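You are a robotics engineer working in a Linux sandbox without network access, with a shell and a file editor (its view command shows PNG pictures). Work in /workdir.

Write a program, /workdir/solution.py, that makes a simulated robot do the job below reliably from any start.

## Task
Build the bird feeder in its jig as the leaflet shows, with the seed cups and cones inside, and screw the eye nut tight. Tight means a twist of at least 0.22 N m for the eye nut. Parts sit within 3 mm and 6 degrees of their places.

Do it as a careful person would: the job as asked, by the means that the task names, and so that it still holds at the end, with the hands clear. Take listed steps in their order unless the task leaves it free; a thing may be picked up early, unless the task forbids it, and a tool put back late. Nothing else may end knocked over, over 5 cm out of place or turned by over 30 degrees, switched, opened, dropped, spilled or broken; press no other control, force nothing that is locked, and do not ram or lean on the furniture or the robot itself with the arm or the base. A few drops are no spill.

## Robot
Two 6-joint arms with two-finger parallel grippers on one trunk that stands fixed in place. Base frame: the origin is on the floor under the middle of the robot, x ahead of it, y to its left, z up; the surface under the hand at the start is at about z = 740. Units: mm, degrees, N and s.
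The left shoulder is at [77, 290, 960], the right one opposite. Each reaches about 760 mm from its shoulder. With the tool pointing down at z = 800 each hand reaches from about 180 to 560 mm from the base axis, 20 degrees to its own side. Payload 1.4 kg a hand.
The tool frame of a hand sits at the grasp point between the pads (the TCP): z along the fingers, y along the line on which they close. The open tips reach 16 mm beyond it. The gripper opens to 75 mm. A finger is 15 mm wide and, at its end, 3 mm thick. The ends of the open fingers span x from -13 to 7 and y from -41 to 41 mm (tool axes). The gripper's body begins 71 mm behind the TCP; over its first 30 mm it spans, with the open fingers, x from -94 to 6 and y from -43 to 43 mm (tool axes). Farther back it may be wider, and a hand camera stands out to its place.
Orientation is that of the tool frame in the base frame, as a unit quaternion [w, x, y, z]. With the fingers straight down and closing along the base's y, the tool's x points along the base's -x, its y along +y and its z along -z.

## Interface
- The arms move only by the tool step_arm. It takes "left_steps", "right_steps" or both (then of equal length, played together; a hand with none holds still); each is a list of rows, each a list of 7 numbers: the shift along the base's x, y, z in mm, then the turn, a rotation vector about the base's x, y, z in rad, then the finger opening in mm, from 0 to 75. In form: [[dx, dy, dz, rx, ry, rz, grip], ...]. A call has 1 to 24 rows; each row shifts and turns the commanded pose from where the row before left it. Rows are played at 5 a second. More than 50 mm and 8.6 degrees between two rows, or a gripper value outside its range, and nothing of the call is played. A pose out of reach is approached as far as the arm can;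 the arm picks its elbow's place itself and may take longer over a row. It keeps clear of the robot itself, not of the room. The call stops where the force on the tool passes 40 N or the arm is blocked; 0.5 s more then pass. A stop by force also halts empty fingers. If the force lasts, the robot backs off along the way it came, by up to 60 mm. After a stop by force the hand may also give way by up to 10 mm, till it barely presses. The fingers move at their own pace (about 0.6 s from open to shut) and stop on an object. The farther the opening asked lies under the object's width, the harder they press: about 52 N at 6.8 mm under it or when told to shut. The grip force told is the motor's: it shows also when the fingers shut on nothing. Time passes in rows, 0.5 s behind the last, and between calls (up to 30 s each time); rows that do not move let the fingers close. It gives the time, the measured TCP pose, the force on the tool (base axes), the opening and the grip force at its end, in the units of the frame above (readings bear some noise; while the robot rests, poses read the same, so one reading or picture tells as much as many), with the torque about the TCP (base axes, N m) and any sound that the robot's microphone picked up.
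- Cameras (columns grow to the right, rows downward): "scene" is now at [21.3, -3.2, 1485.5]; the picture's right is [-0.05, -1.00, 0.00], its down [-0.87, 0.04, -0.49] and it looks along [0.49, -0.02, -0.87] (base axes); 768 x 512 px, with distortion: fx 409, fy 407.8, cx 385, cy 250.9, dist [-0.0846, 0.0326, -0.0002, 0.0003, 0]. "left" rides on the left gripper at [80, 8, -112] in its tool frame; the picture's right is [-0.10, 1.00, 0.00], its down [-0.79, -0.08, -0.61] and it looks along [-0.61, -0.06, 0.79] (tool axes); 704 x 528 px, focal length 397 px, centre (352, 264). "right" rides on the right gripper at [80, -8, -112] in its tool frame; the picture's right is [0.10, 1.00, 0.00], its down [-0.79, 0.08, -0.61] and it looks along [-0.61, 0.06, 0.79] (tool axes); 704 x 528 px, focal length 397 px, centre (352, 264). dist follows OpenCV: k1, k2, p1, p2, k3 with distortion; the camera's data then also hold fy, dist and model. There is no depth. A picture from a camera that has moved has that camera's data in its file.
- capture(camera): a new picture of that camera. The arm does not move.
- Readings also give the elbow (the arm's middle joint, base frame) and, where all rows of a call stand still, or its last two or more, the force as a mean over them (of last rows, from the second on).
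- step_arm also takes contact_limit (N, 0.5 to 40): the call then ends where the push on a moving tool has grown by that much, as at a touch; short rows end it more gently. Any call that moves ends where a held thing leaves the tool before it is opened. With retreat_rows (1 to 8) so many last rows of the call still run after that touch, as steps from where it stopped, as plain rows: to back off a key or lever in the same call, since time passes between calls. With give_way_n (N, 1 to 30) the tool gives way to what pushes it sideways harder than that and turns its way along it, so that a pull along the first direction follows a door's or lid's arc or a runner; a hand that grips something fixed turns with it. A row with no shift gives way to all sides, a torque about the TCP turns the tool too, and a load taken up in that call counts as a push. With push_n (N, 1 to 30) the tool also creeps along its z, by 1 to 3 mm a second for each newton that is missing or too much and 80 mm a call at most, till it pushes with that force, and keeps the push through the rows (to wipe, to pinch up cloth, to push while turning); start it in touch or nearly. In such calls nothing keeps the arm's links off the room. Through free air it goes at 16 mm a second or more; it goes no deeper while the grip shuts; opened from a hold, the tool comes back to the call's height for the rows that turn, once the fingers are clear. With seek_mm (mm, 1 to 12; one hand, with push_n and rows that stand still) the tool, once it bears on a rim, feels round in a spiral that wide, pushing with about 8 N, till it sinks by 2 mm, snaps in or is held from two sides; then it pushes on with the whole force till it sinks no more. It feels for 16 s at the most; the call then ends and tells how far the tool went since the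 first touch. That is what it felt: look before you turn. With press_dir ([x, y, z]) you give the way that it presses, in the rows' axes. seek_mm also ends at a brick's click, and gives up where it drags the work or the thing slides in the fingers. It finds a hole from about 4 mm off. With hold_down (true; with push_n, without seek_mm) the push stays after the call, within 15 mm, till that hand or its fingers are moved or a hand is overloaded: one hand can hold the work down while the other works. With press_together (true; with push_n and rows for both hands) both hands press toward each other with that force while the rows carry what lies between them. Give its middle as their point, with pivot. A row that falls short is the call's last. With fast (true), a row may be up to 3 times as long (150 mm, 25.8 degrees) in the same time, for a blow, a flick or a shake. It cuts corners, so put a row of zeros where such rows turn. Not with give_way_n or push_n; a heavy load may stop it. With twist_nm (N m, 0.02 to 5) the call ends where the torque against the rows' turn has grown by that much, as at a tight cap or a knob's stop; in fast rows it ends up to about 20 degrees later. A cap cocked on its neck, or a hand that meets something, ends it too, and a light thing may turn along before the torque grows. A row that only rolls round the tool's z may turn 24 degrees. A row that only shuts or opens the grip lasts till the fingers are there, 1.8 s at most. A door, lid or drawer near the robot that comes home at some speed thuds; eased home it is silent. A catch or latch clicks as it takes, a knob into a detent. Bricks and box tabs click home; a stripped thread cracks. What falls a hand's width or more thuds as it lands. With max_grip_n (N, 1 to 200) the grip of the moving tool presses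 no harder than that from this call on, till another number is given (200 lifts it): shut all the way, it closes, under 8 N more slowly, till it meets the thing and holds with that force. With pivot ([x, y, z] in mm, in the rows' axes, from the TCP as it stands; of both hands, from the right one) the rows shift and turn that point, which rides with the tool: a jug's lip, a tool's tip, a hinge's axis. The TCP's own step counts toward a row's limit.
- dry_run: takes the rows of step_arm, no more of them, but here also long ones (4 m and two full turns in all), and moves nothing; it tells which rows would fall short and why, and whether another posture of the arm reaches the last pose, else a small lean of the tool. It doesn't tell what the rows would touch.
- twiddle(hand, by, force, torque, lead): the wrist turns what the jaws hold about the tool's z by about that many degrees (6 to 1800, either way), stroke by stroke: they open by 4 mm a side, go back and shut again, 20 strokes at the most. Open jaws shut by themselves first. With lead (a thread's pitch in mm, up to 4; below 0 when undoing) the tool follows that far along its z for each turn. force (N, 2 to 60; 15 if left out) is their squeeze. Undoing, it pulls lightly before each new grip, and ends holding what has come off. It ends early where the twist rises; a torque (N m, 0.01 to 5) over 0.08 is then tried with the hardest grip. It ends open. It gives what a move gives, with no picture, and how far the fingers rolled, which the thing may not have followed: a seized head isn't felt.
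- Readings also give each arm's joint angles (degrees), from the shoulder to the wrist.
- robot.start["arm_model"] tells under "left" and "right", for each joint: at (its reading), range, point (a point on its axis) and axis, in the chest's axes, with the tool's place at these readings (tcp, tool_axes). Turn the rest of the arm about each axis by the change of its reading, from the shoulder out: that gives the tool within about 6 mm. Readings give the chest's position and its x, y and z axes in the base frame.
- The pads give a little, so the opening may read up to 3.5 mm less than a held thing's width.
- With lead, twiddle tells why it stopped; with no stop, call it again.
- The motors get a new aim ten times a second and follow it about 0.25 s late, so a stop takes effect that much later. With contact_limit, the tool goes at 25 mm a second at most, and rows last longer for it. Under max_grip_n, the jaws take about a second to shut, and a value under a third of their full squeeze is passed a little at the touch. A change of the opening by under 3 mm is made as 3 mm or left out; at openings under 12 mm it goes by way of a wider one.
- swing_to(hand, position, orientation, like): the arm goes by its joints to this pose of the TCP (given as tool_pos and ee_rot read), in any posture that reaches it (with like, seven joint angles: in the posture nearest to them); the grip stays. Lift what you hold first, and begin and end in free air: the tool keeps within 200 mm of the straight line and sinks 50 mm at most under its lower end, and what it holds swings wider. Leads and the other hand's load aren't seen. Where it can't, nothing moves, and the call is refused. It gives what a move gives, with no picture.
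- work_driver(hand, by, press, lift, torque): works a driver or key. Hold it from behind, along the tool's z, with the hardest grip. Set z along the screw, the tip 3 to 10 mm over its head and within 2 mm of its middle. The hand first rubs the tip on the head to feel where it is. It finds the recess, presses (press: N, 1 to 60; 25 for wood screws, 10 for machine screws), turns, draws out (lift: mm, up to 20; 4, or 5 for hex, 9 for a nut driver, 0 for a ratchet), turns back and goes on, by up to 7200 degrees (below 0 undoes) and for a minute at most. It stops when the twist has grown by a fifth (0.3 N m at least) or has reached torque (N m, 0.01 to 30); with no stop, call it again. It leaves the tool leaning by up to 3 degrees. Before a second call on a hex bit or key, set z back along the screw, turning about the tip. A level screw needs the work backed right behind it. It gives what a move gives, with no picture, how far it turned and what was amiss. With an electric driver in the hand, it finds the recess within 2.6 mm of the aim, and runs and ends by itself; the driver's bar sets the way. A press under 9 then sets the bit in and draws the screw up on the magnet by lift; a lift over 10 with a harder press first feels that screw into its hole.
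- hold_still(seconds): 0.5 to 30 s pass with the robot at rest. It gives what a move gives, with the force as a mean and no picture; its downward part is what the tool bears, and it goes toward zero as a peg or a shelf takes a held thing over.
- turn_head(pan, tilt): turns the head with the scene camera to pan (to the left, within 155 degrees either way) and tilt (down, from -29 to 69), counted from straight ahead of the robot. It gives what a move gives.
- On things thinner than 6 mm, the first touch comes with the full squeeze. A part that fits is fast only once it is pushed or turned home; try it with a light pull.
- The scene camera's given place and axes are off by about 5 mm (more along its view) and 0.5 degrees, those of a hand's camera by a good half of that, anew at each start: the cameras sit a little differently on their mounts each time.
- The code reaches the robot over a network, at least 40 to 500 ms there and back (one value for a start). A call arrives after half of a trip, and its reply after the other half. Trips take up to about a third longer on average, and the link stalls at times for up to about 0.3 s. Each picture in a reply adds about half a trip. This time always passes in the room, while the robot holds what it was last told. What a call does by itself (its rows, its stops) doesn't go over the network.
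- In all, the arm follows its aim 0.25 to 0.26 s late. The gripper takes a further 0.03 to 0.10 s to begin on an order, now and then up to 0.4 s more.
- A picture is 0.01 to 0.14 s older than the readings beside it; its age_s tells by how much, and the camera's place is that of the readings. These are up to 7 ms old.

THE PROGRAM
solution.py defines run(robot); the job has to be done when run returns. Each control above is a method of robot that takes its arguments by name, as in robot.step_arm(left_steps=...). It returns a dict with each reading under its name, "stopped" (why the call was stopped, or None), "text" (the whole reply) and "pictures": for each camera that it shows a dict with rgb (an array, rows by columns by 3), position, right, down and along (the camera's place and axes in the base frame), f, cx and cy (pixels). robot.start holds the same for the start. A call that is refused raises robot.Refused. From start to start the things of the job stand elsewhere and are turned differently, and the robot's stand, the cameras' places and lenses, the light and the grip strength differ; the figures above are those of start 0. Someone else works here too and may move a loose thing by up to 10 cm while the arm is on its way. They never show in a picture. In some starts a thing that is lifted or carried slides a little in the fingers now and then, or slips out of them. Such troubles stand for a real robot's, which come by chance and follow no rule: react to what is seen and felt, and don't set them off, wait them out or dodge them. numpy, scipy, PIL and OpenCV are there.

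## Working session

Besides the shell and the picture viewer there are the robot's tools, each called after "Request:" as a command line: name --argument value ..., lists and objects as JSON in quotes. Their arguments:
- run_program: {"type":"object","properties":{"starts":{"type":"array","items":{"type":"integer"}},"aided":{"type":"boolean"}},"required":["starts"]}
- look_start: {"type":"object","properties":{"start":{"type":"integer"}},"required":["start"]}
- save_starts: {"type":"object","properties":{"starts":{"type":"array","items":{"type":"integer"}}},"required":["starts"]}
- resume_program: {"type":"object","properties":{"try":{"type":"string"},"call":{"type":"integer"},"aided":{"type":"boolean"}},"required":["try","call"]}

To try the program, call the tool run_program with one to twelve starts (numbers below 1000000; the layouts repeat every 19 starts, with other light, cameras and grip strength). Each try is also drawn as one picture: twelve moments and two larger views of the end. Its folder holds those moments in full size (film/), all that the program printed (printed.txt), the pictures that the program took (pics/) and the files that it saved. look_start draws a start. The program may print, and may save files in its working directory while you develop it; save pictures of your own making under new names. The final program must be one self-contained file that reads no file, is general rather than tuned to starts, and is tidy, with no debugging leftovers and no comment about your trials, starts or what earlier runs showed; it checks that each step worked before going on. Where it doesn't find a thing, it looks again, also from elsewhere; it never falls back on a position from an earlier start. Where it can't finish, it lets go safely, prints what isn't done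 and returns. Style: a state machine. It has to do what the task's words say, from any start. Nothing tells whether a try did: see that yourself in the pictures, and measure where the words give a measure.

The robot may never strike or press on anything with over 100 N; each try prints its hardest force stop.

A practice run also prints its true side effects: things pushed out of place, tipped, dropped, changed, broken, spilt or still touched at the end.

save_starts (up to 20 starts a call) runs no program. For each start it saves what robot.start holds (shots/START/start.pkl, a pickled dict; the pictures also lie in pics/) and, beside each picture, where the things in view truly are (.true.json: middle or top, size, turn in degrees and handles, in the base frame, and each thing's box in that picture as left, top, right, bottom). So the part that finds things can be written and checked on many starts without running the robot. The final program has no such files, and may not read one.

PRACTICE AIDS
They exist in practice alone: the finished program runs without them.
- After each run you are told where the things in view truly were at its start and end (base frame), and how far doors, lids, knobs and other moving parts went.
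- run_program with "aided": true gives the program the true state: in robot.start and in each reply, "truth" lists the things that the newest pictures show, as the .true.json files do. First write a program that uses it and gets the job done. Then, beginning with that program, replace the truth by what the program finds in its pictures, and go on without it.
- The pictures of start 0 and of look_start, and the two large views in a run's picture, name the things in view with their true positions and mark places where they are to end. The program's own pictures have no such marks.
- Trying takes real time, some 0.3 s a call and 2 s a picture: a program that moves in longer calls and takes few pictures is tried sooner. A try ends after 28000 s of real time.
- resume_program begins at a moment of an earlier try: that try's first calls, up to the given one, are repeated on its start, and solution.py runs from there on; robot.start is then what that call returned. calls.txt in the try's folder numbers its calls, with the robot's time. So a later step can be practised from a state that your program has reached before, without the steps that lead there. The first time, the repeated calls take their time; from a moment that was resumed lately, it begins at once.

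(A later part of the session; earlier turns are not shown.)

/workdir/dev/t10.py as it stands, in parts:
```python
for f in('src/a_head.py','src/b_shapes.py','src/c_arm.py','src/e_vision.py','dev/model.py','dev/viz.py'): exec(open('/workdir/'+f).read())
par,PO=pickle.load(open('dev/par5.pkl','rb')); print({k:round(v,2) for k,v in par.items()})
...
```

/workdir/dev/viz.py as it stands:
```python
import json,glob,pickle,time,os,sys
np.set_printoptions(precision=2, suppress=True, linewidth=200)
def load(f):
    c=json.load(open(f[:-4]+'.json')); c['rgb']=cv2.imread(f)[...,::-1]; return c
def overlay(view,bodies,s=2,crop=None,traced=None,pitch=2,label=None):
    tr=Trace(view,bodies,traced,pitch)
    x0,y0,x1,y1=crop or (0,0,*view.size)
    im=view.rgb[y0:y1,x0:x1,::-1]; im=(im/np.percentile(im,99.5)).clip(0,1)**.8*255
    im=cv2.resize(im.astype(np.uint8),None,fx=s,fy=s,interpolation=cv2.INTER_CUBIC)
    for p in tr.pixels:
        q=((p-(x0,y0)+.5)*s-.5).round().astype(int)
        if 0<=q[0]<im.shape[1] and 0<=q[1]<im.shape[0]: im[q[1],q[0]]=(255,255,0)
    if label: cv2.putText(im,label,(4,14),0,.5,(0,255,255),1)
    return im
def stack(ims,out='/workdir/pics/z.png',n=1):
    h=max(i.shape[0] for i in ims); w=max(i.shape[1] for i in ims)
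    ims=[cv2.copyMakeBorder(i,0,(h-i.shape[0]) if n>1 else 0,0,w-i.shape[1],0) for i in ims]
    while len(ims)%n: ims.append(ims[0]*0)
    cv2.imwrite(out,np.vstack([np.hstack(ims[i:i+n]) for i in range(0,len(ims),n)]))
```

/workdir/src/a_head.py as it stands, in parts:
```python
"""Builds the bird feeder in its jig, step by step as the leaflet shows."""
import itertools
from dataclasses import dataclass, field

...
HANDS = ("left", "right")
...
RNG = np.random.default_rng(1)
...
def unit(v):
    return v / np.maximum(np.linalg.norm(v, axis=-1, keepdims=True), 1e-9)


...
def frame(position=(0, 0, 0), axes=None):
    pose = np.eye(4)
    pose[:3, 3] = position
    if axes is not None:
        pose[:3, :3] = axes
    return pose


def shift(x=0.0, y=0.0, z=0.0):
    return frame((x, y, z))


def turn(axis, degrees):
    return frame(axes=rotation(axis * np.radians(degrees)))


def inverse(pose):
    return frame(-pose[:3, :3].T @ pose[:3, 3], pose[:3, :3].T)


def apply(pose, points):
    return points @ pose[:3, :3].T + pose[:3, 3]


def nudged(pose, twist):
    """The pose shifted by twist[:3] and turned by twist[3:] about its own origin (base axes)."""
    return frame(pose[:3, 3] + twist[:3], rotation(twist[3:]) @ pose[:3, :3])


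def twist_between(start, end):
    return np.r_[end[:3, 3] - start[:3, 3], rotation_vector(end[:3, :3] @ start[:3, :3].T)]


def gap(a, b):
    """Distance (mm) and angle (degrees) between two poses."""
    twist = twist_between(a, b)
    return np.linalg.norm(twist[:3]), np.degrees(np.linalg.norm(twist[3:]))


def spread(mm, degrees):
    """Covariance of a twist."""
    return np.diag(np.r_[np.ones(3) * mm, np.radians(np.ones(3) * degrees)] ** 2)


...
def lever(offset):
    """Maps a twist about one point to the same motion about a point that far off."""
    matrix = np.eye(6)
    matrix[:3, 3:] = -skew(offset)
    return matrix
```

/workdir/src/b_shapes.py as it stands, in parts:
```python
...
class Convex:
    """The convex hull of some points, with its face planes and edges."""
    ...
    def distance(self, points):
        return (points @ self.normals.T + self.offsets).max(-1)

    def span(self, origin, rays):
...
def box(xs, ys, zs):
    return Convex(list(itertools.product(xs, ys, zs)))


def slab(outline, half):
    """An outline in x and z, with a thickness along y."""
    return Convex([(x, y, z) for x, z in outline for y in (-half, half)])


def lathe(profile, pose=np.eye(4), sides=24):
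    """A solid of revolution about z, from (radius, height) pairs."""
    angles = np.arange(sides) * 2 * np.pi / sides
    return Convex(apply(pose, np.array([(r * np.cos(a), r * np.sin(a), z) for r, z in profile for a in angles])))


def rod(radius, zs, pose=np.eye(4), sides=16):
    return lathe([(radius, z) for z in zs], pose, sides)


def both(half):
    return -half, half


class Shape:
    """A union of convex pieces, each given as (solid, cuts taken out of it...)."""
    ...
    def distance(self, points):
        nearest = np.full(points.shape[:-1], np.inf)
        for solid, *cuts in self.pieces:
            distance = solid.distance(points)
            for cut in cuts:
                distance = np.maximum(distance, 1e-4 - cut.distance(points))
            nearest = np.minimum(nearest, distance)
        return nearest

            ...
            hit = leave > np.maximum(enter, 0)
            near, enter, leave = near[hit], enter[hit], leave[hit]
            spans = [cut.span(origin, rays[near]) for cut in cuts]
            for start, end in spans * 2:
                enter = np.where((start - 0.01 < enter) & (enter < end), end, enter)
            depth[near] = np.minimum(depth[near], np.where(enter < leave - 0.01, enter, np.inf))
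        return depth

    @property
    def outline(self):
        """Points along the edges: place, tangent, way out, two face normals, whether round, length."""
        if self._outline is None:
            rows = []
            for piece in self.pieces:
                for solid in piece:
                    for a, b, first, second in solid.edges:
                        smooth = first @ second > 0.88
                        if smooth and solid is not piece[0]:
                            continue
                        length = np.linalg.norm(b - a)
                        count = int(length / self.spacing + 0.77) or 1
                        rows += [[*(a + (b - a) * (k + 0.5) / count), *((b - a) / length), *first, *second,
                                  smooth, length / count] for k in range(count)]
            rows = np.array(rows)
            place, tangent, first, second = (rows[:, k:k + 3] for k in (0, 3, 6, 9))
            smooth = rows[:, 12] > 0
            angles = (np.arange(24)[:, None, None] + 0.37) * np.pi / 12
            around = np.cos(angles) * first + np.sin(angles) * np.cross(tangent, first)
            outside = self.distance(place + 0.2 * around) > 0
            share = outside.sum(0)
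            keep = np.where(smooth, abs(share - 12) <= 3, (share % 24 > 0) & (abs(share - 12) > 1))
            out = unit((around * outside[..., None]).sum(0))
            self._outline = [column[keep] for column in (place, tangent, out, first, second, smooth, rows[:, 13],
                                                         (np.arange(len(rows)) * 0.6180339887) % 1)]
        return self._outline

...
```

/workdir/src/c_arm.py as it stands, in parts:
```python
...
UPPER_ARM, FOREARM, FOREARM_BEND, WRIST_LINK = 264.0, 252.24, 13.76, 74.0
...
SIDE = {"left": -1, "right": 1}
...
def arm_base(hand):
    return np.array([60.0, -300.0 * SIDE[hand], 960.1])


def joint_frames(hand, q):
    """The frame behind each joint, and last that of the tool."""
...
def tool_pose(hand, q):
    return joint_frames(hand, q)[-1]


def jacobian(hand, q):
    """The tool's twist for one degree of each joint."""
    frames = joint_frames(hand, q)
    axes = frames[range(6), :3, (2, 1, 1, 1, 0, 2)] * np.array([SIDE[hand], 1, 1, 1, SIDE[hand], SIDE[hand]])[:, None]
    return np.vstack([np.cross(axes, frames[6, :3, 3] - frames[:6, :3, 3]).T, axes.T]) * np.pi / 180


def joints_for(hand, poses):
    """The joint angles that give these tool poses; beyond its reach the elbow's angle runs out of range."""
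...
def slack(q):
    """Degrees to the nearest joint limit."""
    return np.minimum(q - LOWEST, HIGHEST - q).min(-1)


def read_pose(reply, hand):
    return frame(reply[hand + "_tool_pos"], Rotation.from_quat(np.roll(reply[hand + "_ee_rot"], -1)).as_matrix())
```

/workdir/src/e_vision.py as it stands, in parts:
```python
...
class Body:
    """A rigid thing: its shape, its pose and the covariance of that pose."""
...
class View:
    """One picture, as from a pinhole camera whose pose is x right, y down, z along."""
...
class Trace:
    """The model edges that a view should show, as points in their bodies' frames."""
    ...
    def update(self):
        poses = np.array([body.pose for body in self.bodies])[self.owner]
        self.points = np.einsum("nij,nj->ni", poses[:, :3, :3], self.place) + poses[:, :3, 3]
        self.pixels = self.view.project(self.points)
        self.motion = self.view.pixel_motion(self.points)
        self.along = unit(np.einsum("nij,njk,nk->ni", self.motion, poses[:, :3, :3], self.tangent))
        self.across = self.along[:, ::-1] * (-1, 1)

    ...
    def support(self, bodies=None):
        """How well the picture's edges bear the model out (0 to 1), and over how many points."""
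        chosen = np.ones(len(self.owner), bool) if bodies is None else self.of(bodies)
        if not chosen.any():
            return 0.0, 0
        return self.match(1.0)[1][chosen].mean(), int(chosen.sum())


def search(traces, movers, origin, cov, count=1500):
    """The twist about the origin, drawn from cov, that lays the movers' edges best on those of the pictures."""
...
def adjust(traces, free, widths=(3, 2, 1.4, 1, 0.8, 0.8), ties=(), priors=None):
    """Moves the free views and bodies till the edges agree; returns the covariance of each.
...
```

```bash
cd /workdir && python3 - <<'EOF'
import re
s=open('src/b_shapes.py').read()
s=s.replace("""        return (points @ self.normals.T + self.offsets).max(-1)
""","""        return (self.normals @ points.T + self.offsets[:, None]).max(0)
""")
s=s.replace("nearest = np.full(points.shape[:-1], np.inf)","nearest = np.full(len(points), np.inf)")
s=s.replace("outside = self.distance(place + 0.2 * around) > 0","outside = self.distance((place + 0.2 * around).reshape(-1, 3)).reshape(24, -1) > 0")
s=s.replace('''def both(half):''','''def hoop(radius, wire, height):
    """The pieces of a ring that stands in the plane of x and z."""
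    cuts = [[(np.cos(a) * (radius + wire * np.cos(b)), wire * np.sin(b), height + np.sin(a) * (radius + wire * np.cos(b)))
             for b in np.arange(14) * np.pi / 7] for a in np.arange(15) * np.pi / 7]
    return [Convex(a + b) for a, b in zip(cuts, cuts[1:])]


def both(half):''')
open('src/b_shapes.py','w').write(s)
EOF
mv src/e_vision.py src/f_vision.py; sed -i 's/e_vision/f_vision/' dev/*.py
cat > src/d_kit.py <<'EOF'


# ---------------------------------------------------------------- the kit; its origin is the middle of the base's top

TABLE_HEIGHT = 740.0
MAT_TOP, TABLE_TOP, ROD_TOP, ROOF_PITCH = -30.0, -38.0, 146.7, 22.0
SIGNS = (-1, 1)


def roof(x):
    return 107.0 - abs(x) * np.tan(np.radians(ROOF_PITCH))


def on_roof(x):
    return shift(x, 0, roof(x)) @ turn(Y, np.sign(x) * ROOF_PITCH)


def mirrored(*outline):
    return [(sign * x, z) for sign in SIGNS for x, z in outline]


BASE = Shape(
    (box(both(70.1), both(95.1), (-20, 0)),
     *[box(both(20.2), (s * 71.8, s * 84.2), (-18, 0)) for s in SIGNS],
     *[rod(15.3, (-15, 0), shift(s * 32), 32) for s in SIGNS],
     *[box((s * 45, s * 70.1), (t * 39.8, t * 50.2), (-15.1, -4.7)) for s in SIGNS for t in SIGNS]),
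    rod(2.9, (0, ROD_TOP)), *[rod(2.9, (0, 15.7), shift(0, s * 45)) for s in SIGNS])
JIG_AND_RACKS = Shape(
    box(both(78.2), both(103.1), (MAT_TOP, -20)),
    *[(box((s * 50.2, s * 78.2), (t * 75.1, t * 103.1), (-20, -12)),
       box((s * 50.2, s * 70.1), (t * 75.1, t * 95.1), (-20, -12))) for s in SIGNS for t in SIGNS],
    box((-35.3, 115.3), (-215.8, -134.2), (MAT_TOP, -14)),
    *[box((x - 5, x + 5), (122, 400), (MAT_TOP, -22)) for x in (-15, 95)],
    *[box((x - 3.9, x + 3.9), (125, 284.6), (MAT_TOP, -22)) for x in (-145.5, -110.5)],
    *[box((x - 8, x + 8), (-375, -235), (MAT_TOP, -20)) for x in (0, 80)],
    *[box((x - 8, x + 8), (y + t * 3.5, y + t * 9.7), (-20, -11)) for x in (0, 80) for y in (-255, -305) for t in SIGNS],
    *[rod(2.5, (MAT_TOP, -16), shift(-115, y)) for y in (-160.3, -230.3)])
MAT = Shape(box((-190, 149.7), both(409.7), (TABLE_TOP, MAT_TOP)), spacing=4)
TABLE = Shape(box((-220, 500), both(900), (TABLE_TOP - 100, TABLE_TOP)))
LEAFLET = Shape(box((165, 400), (-330, 330), (TABLE_TOP, 40)), box((200, 400), (-330, 330), (40, 130)),
                box((240, 400), (-330, 330), (130, 260)))

TURNED = [turn(Z, angle) for angle in (0, 180)]
ROUND = [turn(Z, angle) for angle in range(0, 360, 15)]


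def pinches(points, width, cost=0.0, axes=np.eye(4), depths=(0, 6, 10)):
    """Places where the pads can take a part, closing along y of the given axes."""
    return [(shift(*point) @ axes, width, cost + 0.02 * abs(point[0]), depths) for point in points]


@dataclass(eq=False)
class Kind:
    """One kind of part: its shape, the turns that leave it alike, how it can be held and how it can lie."""
    name: str
    shape: Shape
    twins: list
    pinches: list
    rests: list
    squeeze: float = 200

    @cached_property
    def grasps(self):
        """Poses of the tool in the part's frame, with the width held and how poor the hold is."""
        found = []
        for pinch, width, cost, depths in self.pinches:
            for depth, lean, flip in itertools.product(depths, range(0, 360, 10), TURNED):
                pose = pinch @ turn(Y, lean) @ flip @ shift(2.5 - 0.2 * depth, 0, -depth)
                if gripper(width + 2).distance(apply(inverse(pose), self.shape.skin)).min() > 0:
                    found.append((pose, width, cost + 0.1 * depth))
        return [np.array(column) for column in zip(*found)]


ACROSS = turn(X, 90)
PERCH = Kind("perch", Shape(box(both(33), both(5), both(5))),
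             [turn(X, angle) @ end for angle in range(0, 360, 90) for end in TURNED],
             pinches([(x, 0, 0) for x in (5, 12, 18, 24)], 10, depths=(6, 10)), [np.eye(4)])
CUP = Kind("seed cup", Shape(rod(15, (0, 39.5), sides=24), spacing=1), ROUND,
           pinches([(0, 0, z) for z in (23, 30)], 30, depths=(4, 9)), [np.eye(4), turn(Y, 90)], squeeze=25)
CONE = Kind("cone", Shape(lathe([(9, 0), (15.5, 7), (18, 18), (17, 30), (13, 42), (5, 53)]), spacing=1), ROUND,
            pinches([(0, 0, 20)], 36, depths=(2, 6)), [np.eye(4), turn(Y, 100)], squeeze=25)
GABLE = Kind("gable", Shape(
    (box(both(72), both(6), (0, 24.4)), *[box((s * 58.5, s * 65.7), both(6), (11, 24.4)) for s in SIGNS]),
    box(both(20), both(6), (-16, 0)),
    *[slab(mirrored(*pair), 6) for pair in (((58.5, 24.4), (39.9, 29.2)), ((39.9, 29.2), (32, 43.3)),
                                            ((32, 43.3), (35.9, 59.4)))],
    (slab(mirrored((35.9, 59.4), (56, 73.7), (56, roof(56)), (7.7, roof(7.7))), 6), box(both(7.7), both(6), (85.2, 104))),
    *[rod(2.9, (0, 9.1), on_roof(s * x)) for s in SIGNS for x in (19.4, 50)]), TURNED,
    pinches([(0, 0, 72), (0, 0, 55), (24, 0, 80), (42, 0, 78), (20, 0, 45), (45, 0, 13)], 12, depths=(0, 6))
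    + pinches([(0, 0, -8)], 40, 2, turn(Z, 90), (6, 10)), [ACROSS])
RAIL = Kind("side rail", Shape((box(both(94), both(3), both(13)),
                                *[box((s * 71.2, s * 85), both(3), (-13, -4.4)) for s in SIGNS])), TURNED,
            pinches([(x, 0, 4) for x in (0, 15, 28, 42, 56)], 6) + pinches([(x, 0, 0) for x in (0, 50)], 26, 2, ACROSS, (10, 13)),
            [ACROSS, np.eye(4), turn(X, 180)])
BEAM = Kind("ridge beam", Shape((box(both(94), both(7), both(12)), box(both(3.5), both(3.5), both(12)),
                                 *[box((s * 71.3, s * 84.8), both(7), (-12, -6.4)) for s in SIGNS])), TURNED,
            pinches([(x, 0, 3) for x in (0, 16, 30, 44, 58)], 14) + pinches([(x, 0, 0) for x in (0, 25, 50)], 24, 2, ACROSS, (6, 10)),
            [np.eye(4), ACROSS, turn(X, 180)])
SLAT = Kind("roof slat", Shape((box(both(100), both(16), both(3.5)), *[rod(3.5, both(3.5), shift(s * 78)) for s in SIGNS])),
            [end @ face for end in TURNED for face in (np.eye(4), turn(X, 180))],
            pinches([(x, 0, 0) for x in (0, 20, 38, 55)], 32, depths=(8, 11, 13)), [np.eye(4)])
BOARD = Kind("ridge board", Shape((Convex([(x, y, z) for x in both(100) for y, z in mirrored((15, 0), (15, 10.7), (12.5, 15))]),
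                                   Convex([(x, y, z) for x in both(100) for y, z in mirrored((15, 0), (0, 6))]),
                                   box(both(3.6), both(3.6), (0, 15)))), TURNED,
             pinches([(x, 0, 6) for x in (0, 18, 36, 54, 72)], 30, depths=(7, 10, 12)), [np.eye(4), turn(X, 180), ACROSS])
BEAD = Kind("spacer", Shape((rod(11, both(5), sides=24), rod(3.3, both(5))), spacing=1),
            [spin @ face for spin in ROUND for face in (np.eye(4), turn(X, 180))],
            pinches([(0, 0, 0)], 22, depths=(8, 11, 13)), [np.eye(4), ACROSS])
NUT = Kind("eye nut", Shape(rod(9.5, (0, 16), sides=24), *hoop(12.5, 3.2, 31), spacing=1), TURNED,
           pinches([(0, 0, 31)], 6.4, depths=(0,)) + pinches([(0, 0, 40)], 6.4, 0.5, depths=(4, 8))
           + [pinch for angle in range(0, 180, 30) for pinch in pinches([(0, 0, 8)], 19, 0, turn(Z, angle), (8, 11))],
           [np.eye(4), turn(X, 100)])

RACKED = ([(PERCH, shift(-127.7, 142 + 42 * k, -17), 0) for k in range(4)]
          + [(SLAT, shift(40, 142 + 60 * k, -18.5), 0) for k in range(4)]
          + [(GABLE, shift(40, y, -14), 16) for y in (-150, -200)]
          + [(RAIL, shift(40, y, -7), 9) for y in (-255, -305)])
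LOOSE = (CUP, CUP, CONE, CONE, BEAM, BOARD, BEAD, NUT)


@dataclass(eq=False)
class Seat:
    """A part's place in the feeder: the way it goes in, how far, and how much of that it must be led."""
    kind: Kind
    pose: np.ndarray
    way: np.ndarray
    travel: float
    led: float


ALONG = turn(Z, 90)
LEAFLET_STEPS = (
    [Seat(PERCH, shift(s * 81, t * 45, -10), -s * X, 22, 22) for s in (1, -1) for t in SIGNS],
    [Seat(CUP, shift(s * 32, 0, -15), -Z, 15, 8) for s in (1, -1)],
    [Seat(CONE, shift(0, s * 45), -Z, 15.7, 15.7) for s in SIGNS],
    [Seat(GABLE, shift(0, s * 78), -Z, 16, 16) for s in (1, -1)],
    [Seat(RAIL, shift(s * 62.1, 0, 15.4) @ ALONG, -Z, 13.4, 9) for s in (1, -1)],
    [Seat(BEAM, shift(0, 0, 91.6) @ ALONG, -Z, 67.1, 52)],
    [Seat(SLAT, on_roof(x) @ shift(z=3.5) @ ALONG, -on_roof(x)[:3, 2], 9.1, 2) for x in (50, 19.4, -19.4, -50)],
    [Seat(BOARD, shift(0, 0, 108.5) @ ALONG, -Z, 32.2, 15)],
    [Seat(BEAD, shift(0, 0, 128.5), -Z, 23.2, 10)],
    [Seat(NUT, shift(0, 0, ROD_TOP - 2), -Z, 2, 2)])
EOF
cat >> src/c_arm.py <<'EOF'


def finger(sign, opening):
    """The pieces of one finger, from its cross-sections: z, back, front, inner face, outer face."""
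    sections = ((16, -3, 3.5, 0, 2.6), (10, -9, 6, 0, 3.2), (-4.5, -20, 7.2, 0, 4.4), (-21.5, -40, 5.6, 1.4, 10.6),
                (-43.5, -68, 5.6, 4.7, 27.3))
    return [Convex([(x, sign * (opening / 2 + y), z) for z, back, front, *faces in pair for x in (back, front) for y in faces])
            for pair in zip(sections, sections[1:])] \
        + [box((-91, 5.6), (sign * (opening / 2 + 4.7), sign * (opening / 2 + 31.9)), (-55, -43.5))]


PALM = [box((-97, 9), both(48), (-104, -68)), box((-94, 6), both(45), (-68, -56)), rod(32, (-200, -104), shift(-44), 10),
        box((-20, 66), both(16), (-130, -108)), box((60, 100), both(26), (-138, -98))]


@lru_cache(None)
def gripper(opening):
    return Shape(*finger(-1, opening), *finger(1, opening), *PALM, spacing=3)


BALLS = ([(1, (0, 0, z), 45) for z in (90, 150, 210)] + [(2, (0, 0, 0), 60)]
         + [(2, (-58 * (1 - k), 0, 14 + 238 * k), 44) for k in np.linspace(0, 1, 7)]
         + [(3, (0, 0, 50), 42), (3, (-55, 0, WRIST_LINK), 42), (4, (0, 0, 0), 40)])
BALL_LINKS, BALL_PLACES, BALL_RADII = (np.array(column) for column in zip(*BALLS))
ROBOT_STAND = Shape(box((-70, 162), both(412), (868, 895)), rod(45, (895, 1560), shift(-40)),
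                    *[rod(50, (895, 1010), shift(*arm_base(hand)[:2])) for hand in HANDS])


def ball_centres(hand, q):
    """The middles of the balls that stand for the arm's links."""
    frames = joint_frames(hand, q)[BALL_LINKS]
    return np.einsum("nij,nj->ni", frames[:, :3, :3], BALL_PLACES) + frames[:, :3, 3]
EOF
sed -i 's/^import itertools$/import heapq\nimport itertools/; s/^from dataclasses import dataclass, field$/from dataclasses import dataclass\nfrom functools import cached_property, lru_cache/' src/a_head.py
cat > src/h_plan.py <<'EOF'


# ---------------------------------------------------------------- planning

FREE = 14.0
CELL = 16.0
SPHERE = unit(RNG.standard_normal((120, 3)))


def moved(pose, offset):
    return frame(pose[:3, 3] + offset, pose[:3, :3])


class Room:
    """All that a hand must keep clear of: small things as points, large ones as solids."""

    def __init__(self, bodies, solids, extra=()):
        self.solids = [(solid.shape, inverse(solid.pose)) for solid in solids]
        self.points = np.vstack([apply(body.pose, body.shape.skin) for body in bodies] + list(extra))
        index = (self.points / CELL).round().astype(int)
        _, first, self.cell_of = np.unique(index @ (1, 1 << 10, 1 << 20), return_index=True, return_inverse=True)
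        self.cells = index[first] * CELL
        self.tree = cKDTree(self.cells)

    def clear_of(self, shape, pose):
        """How far the shape at this pose is from everything, up to FREE."""
        back, reach = inverse(pose), FREE + 0.87 * CELL
        near = np.linalg.norm(self.cells - apply(pose, shape.centre), axis=1) < shape.radius + reach
        near[near] = shape.distance(apply(back, self.cells[near])) < reach
        nearest = shape.distance(apply(back, self.points[near[self.cell_of]])).min(initial=FREE) if near.any() else FREE
        own = apply(pose, shape.wire)
        return min(nearest, *(solid.distance(apply(place, own)).min() for solid, place in self.solids))

    def clearance(self, arm, pose, opening, load=None):
        """The room left round an arm with its tool at this pose; load is (shape, pose in the tool)."""
        q = arm.joints(pose)
        if slack(q) < 0:
            return -np.inf
        nearest = self.clear_of(gripper(round(opening)), pose)
        if load is not None and nearest > 0:
            nearest = min(nearest, self.clear_of(load[0], pose @ load[1]))
        if nearest > 0:
            centres = ball_centres(arm.hand, q + arm.offsets)
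            room = np.min([self.tree.query(centres)[0] - CELL / 2]
                          + [solid.distance(apply(place, centres)) for solid, place in self.solids], axis=0)
            nearest = min(nearest, (room - BALL_RADII)[2:].min())
        return nearest

    def way_out(self, arm, pose, directions, opening, load=None, need=0.5):
        """The first straight way from the pose into free room: its end and the least clearance on it."""
        start = self.clearance(arm, pose, opening, load)
        for direction in directions if start >= need else ():
            least = start
            for distance in (6, 13, 21, 30, 40, 52, 66, 82, 100, 120):
                end = moved(pose, unit(direction) * distance)
                clear = self.clearance(arm, end, opening, load)
                least = min(least, clear)
                if clear < max(need, min(start - 1, 3)):
                    break
                if clear >= FREE and distance > 20:
                    return end, least
        return None


@dataclass
class Hold:
    """A way to hold a part at one place, with the straight ways to it for the empty and the loaded hand."""
    arm: object
    grasp: np.ndarray
    width: float
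    part: np.ndarray
    opening: float
    empty_out: np.ndarray
    loaded_out: np.ndarray
    cost: float

    @property
    def pose(self):
        return self.part @ self.grasp


class Spot:
    """A place where a part is taken or put. The part leaves it against the way, and is free after the travel."""

    def __init__(self, room, kind, poses, way, travel, gaps, stops=(0,)):
        self.room, self.kind, self.way, self.travel, self.gaps = room, kind, way, travel, gaps
        self.poses = np.array([moved(pose, -way * stop) for stop in stops for pose in poses])
        self.stops = np.repeat(stops, len(poses))
        self.bounds, self.holds = {}, {}

    def bound(self, arm):
        """For each grasp and pose, the least that its hold can cost."""
        if arm not in self.bounds:
            tools = self.poses[None] @ self.kind.grasps[0][:, None]
            lifted = tools.copy()
            lifted[..., :3, 3] += np.outer(self.stops - self.travel - 15, self.way)
            room = np.minimum(slack(arm.joints(tools)), slack(arm.joints(lifted)))
            lean = np.degrees(np.arccos(-tools[..., 2, 2].clip(-1, 1)))
            cost = 3 * np.exp(-room / 8) + (lean / 45) ** 2 + (self.stops > 0) * 2 + 0.05 * self.stops
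            self.bounds[arm] = np.where((room >= 0) & (lean < 110), cost, np.inf)
        return self.bounds[arm]

    def check(self, arm, index):
        """Works out the cheapest hold of this grasp that is still in doubt."""
        bounds = self.bound(arm)[index]
        choice = bounds.argmin()
        hold = self.try_hold(arm, self.kind.grasps[0][index], self.kind.grasps[1][index], choice)
        if hold is not None:
            hold.cost += bounds[choice]
            if (arm, index) not in self.holds or hold.cost < self.holds[arm, index].cost:
                self.holds[arm, index] = hold
        bounds[choice] = np.inf

    def least(self, arm, index):
        """The least cost for this grasp, and its hold if that is settled."""
        bound, hold = self.bound(arm)[index].min(), self.holds.get((arm, index))
        return (hold.cost, hold) if hold is not None and hold.cost <= bound + 0.5 else (bound, None)

    def try_hold(self, arm, grasp, width, choice):
        part, room = self.poses[choice], self.room
        pose, travel = part @ grasp, self.travel - self.stops[choice] + 4
        if room.clearance(arm, pose, width + 2 * self.gaps[-1]) < 0.5:
            return None
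        least = min(room.clearance(arm, moved(pose, -self.way * step), width)
                    for step in np.linspace(0, travel, int(travel / 12) + 2))
        back, home = -pose[:3, 2], unit((arm_base(arm.hand) - pose[:3, 3]) * (1, 1, 0))
        loaded = least >= 0.5 and room.way_out(
            arm, moved(pose, -self.way * travel), (Z - self.way, Z, Z + home, Z + back, back, *(Z + 2 * s * X for s in SIGNS)),
            width, (self.kind.shape, inverse(grasp)), 0.2)
        if not loaded:
            return None
        beside = RoomWith(room, self.kind.shape, part)
        for rank, gap_ in enumerate(self.gaps):
            opening = min(width + 2 * gap_, 75)
            empty = beside.way_out(arm, pose, (back, back + Z, Z, -self.way), opening)
            if empty:
                tight = min(least, room.clearance(arm, pose, opening))
                return Hold(arm, grasp, width, part, opening, empty[0], loaded[0], 0.7 * rank + 3 * np.exp(-tight / 2.5))
        return None


class RoomWith(Room):
    """A room with one more part in it."""

    def __init__(self, room, shape, pose):
        self.__dict__.update(room.__dict__)
        self.part = apply(pose, shape.skin)

    def clear_of(self, shape, pose):
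        return min(super().clear_of(shape, pose), shape.distance(apply(inverse(pose), self.part)).min())


def best_transfer(arms, source, target, limit=20.0):
    """The cheapest pair of holds that takes a part from one spot to another in one hand, or None."""
    own = source.kind.grasps[2]
    queue = [(cost, k, index) for k, arm in enumerate(arms)
             for index, cost in enumerate(own + source.bound(arm).min(1) + target.bound(arm).min(1)) if cost < limit]
    queue += [(own[index], arms.index(arm), index) for arm, index in {**source.holds, **target.holds} if arm in arms]
    heapq.heapify(queue)
    while queue:
        _, k, index = heapq.heappop(queue)
        (first, taken), (second, put) = source.least(arms[k], index), target.least(arms[k], index)
        cost = own[index] + first + second
        if cost >= limit:
            continue
        if not queue or cost <= queue[0][0] + 0.2:
            if taken and put:
                return cost, taken, put
            (source if put else target).check(arms[k], index)
        heapq.heappush(queue, (cost, k, index))
    return None
EOF
python3 - <<'EOF'
s=open('/workdir/src/b_shapes.py').read()
s=s.replace('''    @property
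    def skin(self):''','''    @cached_property
    def wire(self):
        """Points along the edges of the uncut pieces, some 15 mm apart."""
        points = np.vstack([np.linspace(a, b, int(np.linalg.norm(b - a) / 15) + 2)
                            for piece in self.pieces for a, b, *_ in piece[0].edges])
        return np.unique(points.round(3), axis=0)

    @property
    def skin(self):''')
open('/workdir/src/b_shapes.py','w').write(s)
EOF
cat > dev/all.py <<'EOF'
import glob as _g
for _f in sorted(_g.glob('/workdir/src/*.py')): exec(compile(open(_f).read(),_f,'exec'))
exec(open('/workdir/dev/viz.py').read())
JS={0:(445,-75),2:(445,-75),1:(495,-25),3:(445,-25),9:(445,-25),11:(445,-25),16:(445,-25),4:(495,-125),8:(495,-125),14:(495,-125),5:(395,75),6:(445,75),18:(445,75),7:(395,-25),10:(395,25),17:(395,25),12:(445,-125),13:(495,25),15:(495,-75)}
EOF
cat > dev/p1.py <<'EOF'
exec(open('/workdir/dev/all.py').read())
class A:
    def __init__(s,h): s.hand=h; s.offsets=np.zeros(6)
    def joints(s,p): return joints_for(s.hand,p)
arms=[A(h) for h in HANDS]
t=time.time()
for k in (PERCH,CUP,CONE,GABLE,RAIL,BEAM,SLAT,BOARD,BEAD,NUT): print(k.name,len(k.grasps[0]),len(k.shape.skin),round(time.time()-t,1))
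def desc(h,K):
    p=h.pose; q=h.arm.joints(p); return f"{h.arm.hand[0]} z{p[:3,2].round(2)} sl{slack(q):.0f} c{h.cost:.1f} op{h.opening-h.width:.0f}"
for J in eval(sys.argv[1]):
    K=shift(*J,778); print('=====',J)
    fixed=[Body(BASE,K),Body(JIG_AND_RACKS,K)]; solids=[Body(MAT,K),Body(TABLE,K),Body(LEAFLET,K),Body(ROBOT_STAND,np.eye(4))]
    parts=[(k,Body(k.shape,K@p),t) for k,p,t in RACKED]
    parts+=[(k,Body(k.shape,K@p),0) for k,p in((CUP,shift(-130,20,-30)),(CUP,shift(-130,400,-30)),(CONE,shift(-115,-100,-30)),(CONE,shift(-150,-200,-30)),(BEAM,shift(40,-358,-8)),(BOARD,shift(40,382,-22)),(BEAD,shift(-115,-260,-25)),(NUT,shift(-115,-350,-30)))]
    done=set()
    for step in LEAFLET_STEPS:
        for seat in step:
            t=time.time(); best=None
            for k,b,tr in parts:
                if k is seat.kind and b not in done:
                    room=Room(fixed+[o for _,o,_ in parts if o is not b],solids)
                    src=Spot(room,k,[b.pose@s for s in k.twins],-Z,tr,(9,6,4))
                    tgt=Spot(room,k,[K@seat.pose@s for s in (ROUND if k is NUT else k.twins)],seat.way,seat.travel,(4,2),sorted({0,seat.travel-seat.led}))
                    r=best_transfer(arms,src,tgt)
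                    if r and (best is None or r[0]<best[0][0]): best=(r,b)
                    last=b
                    if r: break
            if best:
                (c,a,p),b=best; g=a.grasp
                print(f"{seat.kind.name:12s}{seat.pose[:3,3].round()} c{c:.1f} g{g[:3,3].round()} | {desc(a,K)} | {desc(p,K)} stop {np.linalg.norm(p.part[:3,3]-(K@seat.pose)[:3,3]):.0f}  {time.time()-t:.1f}s")
            else:
                b=last; ok=[]
                for arm in arms:
                    r=best_transfer([arm],tgt,tgt); ok.append(r and desc(r[2],K)+str(r[2].grasp[:3,3].round()))
                print(f"{seat.kind.name:12s}{seat.pose[:3,3].round()} NONE {ok} {time.time()-t:.1f}s")
            b.pose=K@seat.pose; done.add(b)
EOF
OMP_NUM_THREADS=1 python3 dev/p1.py "[(445,-25),(495,25)]"
```

```text
perch 576 359 0.1
seed cup 288 1378 0.1
cone 144 1489 0.3
gable 380 3428 0.7
side rail 882 1252 0.9
ridge beam 979 1574 1.2
roof slat 619 1583 1.4
ridge board 730 2016 1.7
spacer 216 312 1.7
eye nut 831 863 1.9
===== (445, -25)
perch       [ 81. -45. -10.] c3.2 g[1. 0. 9.] | r z[ 0.34  0.   -0.94] sl42 c0.9 op18 | r z[ 0.34  0.   -0.94] sl41 c1.1 op8 stop 0  0.8s
perch       [ 81.  45. -10.] c6.1 g[1. 0. 5.] | l z[ 0.5   0.   -0.87] sl18 c2.7 op18 | l z[ 0.5   0.   -0.87] sl46 c2.7 op8 stop 0  1.0s
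perch       [-81. -45. -10.] c3.0 g[ 9.  0. -9.] | l z[ 0.34 -0.   -0.94] sl21 c1.1 op18 | l z[ 0.34 -0.   -0.94] sl47 c0.8 op8 stop 0  1.6s
perch       [-81.  45. -10.] NONE [None, None] 0.6s
seed cup    [ 32.   0. -15.] c2.5 g[-0.  0. 34.] | l z[ 0.24  0.24 -0.94] sl36 c0.3 op18 | l z[-0.09 -0.33 -0.94] sl11 c1.9 op8 stop 0  2.8s
seed cup    [-32.   0. -15.] c1.7 g[-1.  0. 34.] | l z[-0.04 -0.17 -0.98] sl43 c0.1 op18 | l z[ 0.12  0.12 -0.98] sl25 c1.3 op8 stop 0  1.5s
cone        [  0. -45.   0.] c1.5 g[-2.  0. 22.] | r z[ 0.15 -0.09 -0.98] sl44 c0.4 op18 | r z[ 0.09 -0.15 -0.98] sl25 c0.9 op8 stop 0  1.1s
cone        [ 0. 45.  0.] c1.3 g[-1.  0. 26.] | r z[ 0.  0. -1.] sl35 c0.1 op18 | r z[-0.  0. -1.] sl19 c0.6 op8 stop 0  0.4s
gable       [ 0. 78.  0.] c1.1 g[26.  0. 79.] | r z[ 0.34 -0.   -0.94] sl53 c0.2 op18 | r z[ 0.34 -0.   -0.94] sl29 c0.4 op8 stop 0  0.2s
gable       [  0. -78.   0.] c0.3 g[ 2.  0. 72.] | r z[ 0.17 -0.   -0.98] sl37 c0.1 op18 | r z[ 0.17 -0.   -0.98] sl34 c0.2 op8 stop 0  0.1s
side rail   [62.  0. 15.] c1.8 g[3. 0. 9.] | r z[ 0.34 -0.   -0.94] sl62 c0.2 op18 | r z[ 0.    0.34 -0.94] sl28 c1.0 op8 stop 0  0.5s
side rail   [-62.   0.  15.] c1.6 g[17.  0. 10.] | r z[ 0.17 -0.   -0.98] sl50 c0.1 op18 | r z[ 0.    0.17 -0.98] sl42 c0.6 op8 stop 0  0.5s
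ridge beam  [ 0.  0. 92.] c1.8 g[-2.  0.  2.] | r z[ 0.5   0.   -0.87] sl52 c0.6 op18 | r z[ 0.    0.5  -0.87] sl39 c1.2 op8 stop 0  0.2s
roof slat   [51.  0. 90.] NONE ['l z[-0.19 -0.87 -0.46] sl21 c2.2 op8[-7.  0. -3.]', 'r z[-0.19  0.87 -0.46] sl20 c2.2 op8[7. 0. 3.]'] 7.1s
roof slat   [ 21.   0. 102.] NONE [None, None] 1.0s
roof slat   [-21.   0. 102.] c3.6 g[ 18.  -0. -13.] | l z[ 0.17 -0.   -0.98] sl42 c0.2 op18 | l z[ 0.37 -0.17 -0.91] sl41 c1.7 op8 stop 0  6.8s
roof slat   [-51.   0.  90.] NONE ['l z[ 0.37 -0.   -0.93] sl33 c5.0 op8[ -0.   0. -13.]', 'r z[ 0.37 -0.   -0.93] sl40 c5.0 op8[  0.  -0. -13.]'] 1.3s
ridge board [  0.   0. 108.] c4.8 g[-6.  0. 16.] | l z[ 0.5   0.   -0.87] sl49 c0.5 op18 | l z[-0.   -0.5  -0.87] sl31 c3.0 op8 stop 0  0.5s
spacer      [  0.   0. 128.] c5.9 g[ -4.  -0. -12.] | r z[ 0.09 -0.33 -0.94] sl29 c2.3 op18 | r z[ 0.3   0.17 -0.94] sl32 c2.3 op8 stop 0  7.1s
eye nut     [  0.   0. 145.] c1.9 g[ 3.  0. 43.] | r z[ 0.34 -0.   -0.94] sl24 c0.4 op18 | r z[ 0.3   0.17 -0.94] sl20 c0.6 op8 stop 0  0.2s
===== (495, 25)
perch       [ 81. -45. -10.] NONE [None, None] 5.8s
perch       [ 81.  45. -10.] c5.2 g[-0.  0. -8.] | l z[ 0.5  -0.   -0.87] sl27 c1.3 op18 | l z[ 0.5  -0.   -0.87] sl39 c2.7 op8 stop 0  0.3s
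perch       [-81. -45. -10.] c2.8 g[9. 0. 9.] | l z[ 0.34 -0.   -0.94] sl31 c0.9 op18 | l z[ 0.34 -0.   -0.94] sl51 c0.8 op8 stop 0  1.0s
perch       [-81.  45. -10.] NONE [None, None] 0.6s
seed cup    [ 32.   0. -15.] c3.0 g[-1.  0. 34.] | l z[ 0.35  0.35 -0.87] sl38 c0.5 op18 | l z[-0.13 -0.48 -0.87] sl18 c2.1 op8 stop 0  0.7s
seed cup    [-32.   0. -15.] c1.7 g[ 1.  0. 34.] | l z[-0.09  0.15 -0.98] sl44 c0.1 op18 | l z[ 0.12  0.12 -0.98] sl22 c1.2 op8 stop 0  1.6s
cone        [  0. -45.   0.] c2.4 g[-0.  0. 26.] | l z[-0.12 -0.12 -0.98] sl26 c0.5 op18 | l z[ 0.15  0.09 -0.98] sl7 c1.3 op8 stop 0  0.8s
cone        [ 0. 45.  0.] c2.5 g[-5.  0. 24.] | l z[ 0.32 -0.56 -0.77] sl60 c0.9 op18 | l z[ 0.17 -0.62 -0.77] sl50 c1.0 op8 stop 0  0.2s
gable       [ 0. 78.  0.] c2.2 g[26.  0. 78.] | r z[ 0.64 -0.   -0.77] sl61 c0.8 op18 | r z[ 0.64 -0.   -0.77] sl31 c0.9 op8 stop 0  0.1s
gable       [  0. -78.   0.] c0.5 g[ 2.  0. 71.] | r z[ 0.34 -0.   -0.94] sl44 c0.2 op18 | r z[ 0.34 -0.   -0.94] sl37 c0.3 op8 stop 0  0.1s
side rail   [62.  0. 15.] NONE [None, None] 1.4s
side rail   [-62.   0.  15.] c1.9 g[17.  0.  4.] | r z[ 0.17 -0.   -0.98] sl42 c0.3 op18 | r z[ 0.    0.17 -0.98] sl30 c1.3 op8 stop 0  0.5s
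ridge beam  [ 0.  0. 92.] c3.6 g[37.  0. 10.] | r z[ 0.64 -0.   -0.77] sl42 c1.0 op18 | r z[ 0.    0.64 -0.77] sl38 c1.1 op8 stop 0  0.4s
roof slat   [51.  0. 90.] NONE ['l z[-0.07 -0.98 -0.16] sl6 c6.0 op8[ 7. -0. -2.]', 'r z[-0.07  0.98 -0.16] sl10 c5.3 op8[ 7. -0. -2.]'] 2.7s
roof slat   [ 21.   0. 102.] NONE [None, None] 0.5s
roof slat   [-21.   0. 102.] c3.6 g[ 18.  -0. -13.] | l z[ 0.17 -0.   -0.98] sl32 c0.2 op18 | l z[ 0.37 -0.17 -0.91] sl43 c1.7 op8 stop 0  5.6s
roof slat   [-51.   0.  90.] NONE ['l z[ 0.37 -0.   -0.93] sl38 c5.0 op8[ -0.   0. -13.]', 'r z[ 0.37  0.   -0.93] sl29 c5.1 op8[ -0.   0. -13.]'] 1.4s
ridge board [  0.   0. 108.] c5.3 g[-8.  0. 15.] | l z[ 0.64  0.   -0.77] sl54 c0.9 op18 | l z[-0.   -0.64 -0.77] sl33 c3.2 op8 stop 0  0.5s
spacer      [  0.   0. 128.] c6.8 g[ -6.  -0. -11.] | r z[ 0.13  0.48 -0.87] sl36 c2.7 op18 | r z[ 0.35  0.35 -0.87] sl37 c2.7 op8 stop 0  5.2s
eye nut     [  0.   0. 145.] c2.5 g[-3.  0. 43.] | r z[ 0.5   0.   -0.87] sl23 c0.6 op18 | r z[ 0.43  0.25 -0.87] sl22 c1.0 op8 stop 0  0.2s
```

```bash
cd /workdir
cat > src/e_drive.py <<'EOF'


# ---------------------------------------------------------------- driving the arms

DEAD_BAND = np.array([0.14, 0.27, 0.32, 0.58, 0.52, 0.52])
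STICK_SLIP = np.array([0.11, 0.13, 0.16, 0.16, 0.13, 0.13])
JOINT_SETS = [list(chosen) for count in range(1, 7) for chosen in itertools.combinations(range(6), count)]


def nominal_mount(hand):
    """The hand's camera in the tool frame."""
    place = np.array([80.0, -8.0 * SIDE[hand], -112.0])
    along = unit(np.array([0, 0, -9.0]) - place)
    right = unit(np.cross(along, Z))
    return frame(place, np.array([right, np.cross(along, right), along]).T)


class Arm:
    """One arm: its readings, and a Kalman filter for how far it truly stands from them.

    The filter holds the joints' offsets, their drift with posture, a shift of the arm's base and a twist of the tool.
    """

    DRIFT = np.array([0.12, 0.15, 0.2, 0.3, 0.3, 0.25])

    def __init__(self, hand, reply):
        self.hand, self.mount = hand, nominal_mount(hand)
        self.state = np.zeros(21)
        self.cov = np.diag(np.r_[1, 1, 1.2, 2.2, 2.5, 2.2, self.DRIFT, 5, 5, 1, 1, 1, 1, np.radians([0.3] * 3)] ** 2)
        self.q = joints_for(hand, read_pose(reply, hand))
        self.lag = np.zeros(6)
        self.grip = self.width = 75.0
        self.read(reply)

    def read(self, reply):
        q = joints_for(self.hand, read_pose(reply, self.hand))
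        kept = np.exp(-(abs(q - self.q).clip(0, 1) * 0.2 + np.linalg.norm(q - self.q) / 60))
        fade = np.r_[np.ones(6), kept, np.ones(9)]
        self.state *= fade
        self.cov *= np.outer(fade, fade)
        self.cov[6:12, 6:12] += np.diag((1 - kept ** 2) * self.DRIFT ** 2)
        self.q, self.width = q, reply[self.hand + "_grip_width"]
        self.force = np.array(reply[self.hand + "_wrist_force"])

    @property
    def offsets(self):
        return self.state[:6] + self.state[6:12]

    def pose_at(self, q):
        return moved(tool_pose(self.hand, q + self.offsets), self.state[12:15]) @ nudged(np.eye(4), self.state[15:])

    @property
    def pose(self):
        return self.pose_at(self.q)

    def joints(self, poses):
        """The readings at which the tool truly has these poses."""
        bare = shift(*-self.state[12:15]) @ poses @ inverse(nudged(np.eye(4), self.state[15:]))
        return joints_for(self.hand, bare) - self.offsets

    def camera(self):
        """The camera's pose, its covariance, and how it depends on the filter's state."""
        tool, joints = self.pose, jacobian(self.hand, self.q + self.offsets)
        camera = tool @ self.mount
        rows = lever(camera[:3, 3] - tool[:3, 3]) @ np.hstack([joints, joints, np.eye(6, 3), np.kron(np.eye(2), tool[:3, :3])])
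        return camera, rows @ self.cov @ rows.T + spread(0.12, 0.03), rows

    def learn(self, pose, cov):
        """Takes in where a picture has shown the camera to be."""
        camera, before, rows = self.camera()
        gain = self.cov @ rows.T @ np.linalg.inv(before)
        self.state += gain @ twist_between(camera, pose)
        self.cov -= gain @ (before - cov) @ gain.T


class Drive:
    """Sends the arms along paths of joint angles, and leads each joint by what its friction holds back."""

    def __init__(self, robot):
        self.robot = robot
        self.arms = [Arm(hand, robot.start) for hand in HANDS]

    def other(self, arm):
        return self.arms[1 - self.arms.index(arm)]

    def call(self, control, **arguments):
        reply = getattr(self.robot, control)(**arguments)
        for arm in self.arms:
            arm.read(reply)
        return reply

    def step(self, arm, twists, **options):
        return self.call("step_arm", **{arm.hand + "_steps": [[*map(float, twist), float(arm.grip)] for twist in twists]},
                         **options)

    def follow(self, arm, path, still=1, **options):
        """Plays the path, one row for each of its postures; returns the last reply."""
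        postures = np.vstack([arm.q, *path, *[path[-1]] * still])
        lags = [arm.lag]
        for change in np.diff(postures, axis=0):
            lags.append(np.where(abs(change) > 0.02, np.sign(change) * DEAD_BAND, lags[-1]))
        commands = [tool_pose(arm.hand, q) for q in postures + lags]
        twists = [twist_between(a, b) for a, b in zip(commands, commands[1:])]
        for first in range(0, len(twists), 24):
            reply = self.step(arm, twists[first:first + 24], **options)
            if reply["stopped"]:
                arm.lag = np.zeros(6)
                return reply
        arm.lag = lags[-1] + 0.5 * (postures[-1] - arm.q).clip(-DEAD_BAND, DEAD_BAND)
        return reply

    def sweep(self, arm, postures, pace=38.0):
        """Goes through the postures, on straight lines of the joints, with a gentle start and end."""
        corners = np.vstack([arm.q, *postures])
        fine = np.vstack([np.linspace(a, b, 40)[1:] for a, b in zip(corners, corners[1:])])
        tools = [tool_pose(arm.hand, q) for q in np.vstack([arm.q, fine])]
        spent = np.cumsum([max(mm / pace, degrees / 6.5, 1e-6) for mm, degrees in map(gap, tools, tools[1:])])
        count = int(spent[-1]) + 4
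        speed = np.minimum(np.minimum(np.arange(1, count + 1), np.arange(count, 0, -1)) / 3, 1)
        times = np.cumsum(speed) / speed.sum() * spent[-1]
        path = np.array([np.interp(times, np.r_[0, spent], np.r_[first, column]) for first, column in zip(arm.q, fine.T)]).T
        return self.follow(arm, path)

    def line(self, arm, *goals, pace=10.0, still=1, **options):
        """Moves the tool through the goals on straight lines, by at most pace mm a row."""
        poses = []
        for start, goal in zip((arm.pose, *goals), goals):
            twist, (mm, degrees) = twist_between(start, goal), gap(start, goal)
            count = int(max(mm, 5 * degrees) / pace) + 1
            poses += [nudged(start, twist * (k + 1) / count) for k in range(count)]
        return self.follow(arm, arm.joints(np.array(poses)), still, **options)

    def trim(self, arm, goal, metric, tries=5):
        """Brings the tool near the goal by small steps of as few joints as will do; returns the error left.

        The metric maps a twist of the tool to an error of which 1 is just good enough.
        """
        for _ in range(tries):
            error = metric @ twist_between(arm.pose, goal)
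            if np.linalg.norm(error) < 1:
                break
            effect, options = metric @ jacobian(arm.hand, arm.q + arm.offsets), []
            for chosen in JOINT_SETS:
                change = np.zeros(6)
                change[chosen] = np.linalg.lstsq(effect[:, chosen], error, rcond=None)[0]
                scatter = np.sum((effect * STICK_SLIP)[:, chosen] ** 2)
                options.append((np.sum((effect @ change - error) ** 2) + 0.5 * scatter + 0.1 * change @ change, change))
            self.follow(arm, [arm.q + min(options, key=lambda option: option[0])[1]], still=2)
        return np.linalg.norm(metric @ twist_between(arm.pose, goal))

    def set_grip(self, arm, opening, **options):
        arm.grip = float(np.clip(opening, 0, 75))
        return self.step(arm, np.zeros((1, 6)), **options)
EOF
python3 - <<'EOF'
s=open('/workdir/src/h_plan.py').read()
m='''def moved(pose, offset):
    return frame(pose[:3, 3] + offset, pose[:3, :3])


'''
s=s.replace(m,'')
open('/workdir/src/h_plan.py','w').write(s)
s=open('/workdir/src/a_head.py').read()
s=s.replace('def nudged(',m+'def nudged(')
open('/workdir/src/a_head.py','w').write(s)
EOF
cat > dev/t11.py <<'EOF'
exec(open('/workdir/dev/all.py').read())
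print(nominal_mount('left'),nominal_mount('right'))
@lru_cache(None)
def fingers(opening): return Shape(*finger(-1,opening),*finger(1,opening),spacing=1)
ims=[]
for h in HANDS:
  E=[]
  for s in range(19):
    st=pickle.load(open(f'shots/{s}/start.pkl','rb')); v=View(st['pictures'][h]); v.pose=nominal_mount(h); v.cov=spread(2.5,.25); w=st[h+'_grip_width']
    bodies=[Body(fingers(75),np.eye(4))]; pri={v:v.pose}
    tr=Trace(v,bodies); v.pose=nudged(v.pose,-search([tr],bodies,v.pose[:3,3],v.cov)); tr=Trace(v,bodies); adjust([tr],[v],priors=pri)
    E.append([*(-apply(nominal_mount(h)@inverse(v.pose),np.zeros(3))),tr.support()[0]])
    if s in(3,7): v.rgb=v.rgb**.6; ims.append(overlay(v,bodies,2,(0,180,704,380),pitch=1))
  E=np.array(E); print(h,E.T,E.mean(0),E.std(0),sep='\n')
stack(ims)
EOF
python3 dev/t11.py
```

```text
[[  -0.1    -0.78   -0.61   80.  ]
 [   1.     -0.08   -0.06    8.  ]
 [   0.     -0.62    0.79 -112.  ]
 [   0.      0.      0.      1.  ]] [[   0.1    -0.78   -0.61   80.  ]
 [   1.      0.08    0.06   -8.  ]
 [  -0.     -0.62    0.79 -112.  ]
 [   0.      0.      0.      1.  ]]
left
[[-3.48  0.87  0.25  0.1  -5.34 -1.32  0.29 -3.22 -5.99 -2.47  0.19 -6.01  3.16  2.28 -1.61  0.68  1.39 -0.85 -1.7 ]
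 [-3.7   0.77 -0.22 -1.13 -0.03 -1.07  2.54 -0.99  2.2   3.14 -0.04  1.81  0.03 -0.61  1.85  0.24 -0.25 -3.18 -1.42]
 [ 4.43 -1.35  3.84  1.32  0.63  2.14  4.91  1.02  5.12  3.68 -0.88  4.52 -4.28  2.39 -2.72  5.66  1.27  6.28  0.17]
 [ 0.35  0.33  0.35  0.35  0.35  0.37  0.35  0.38  0.35  0.38  0.3   0.34  0.33  0.35  0.36  0.36  0.34  0.35  0.34]]
[-1.2  -0.    2.01  0.35]
[2.6  1.75 2.87 0.02]
right
[[ 1.82  1.42  3.58 -1.1  -5.62  2.96 -5.77  4.13  4.82 -1.18  2.11  0.15 -1.48  3.62  1.57 -4.79  7.08 -0.64 -0.78]
 [ 1.07  4.27  0.55  3.91 -0.57 -3.12  1.42 -1.39 -1.32 -0.23 -0.48  0.86 -3.41 -1.62  0.02  0.02  3.33 -1.34  0.1 ]
 [-2.32  0.89 -1.19  2.21  0.75  4.03  6.81 -2.57 -0.65 -0.14  3.59  3.29  1.43 -0.9   3.3   6.09 -1.85 -1.71  2.66]
 [ 0.36  0.36  0.33  0.34  0.36  0.35  0.33  0.35  0.37  0.35  0.36  0.33  0.36  0.38  0.36  0.33  0.37  0.36  0.34]]
[0.63 0.11 1.25 0.35]
[3.43 2.03 2.72 0.02]
```

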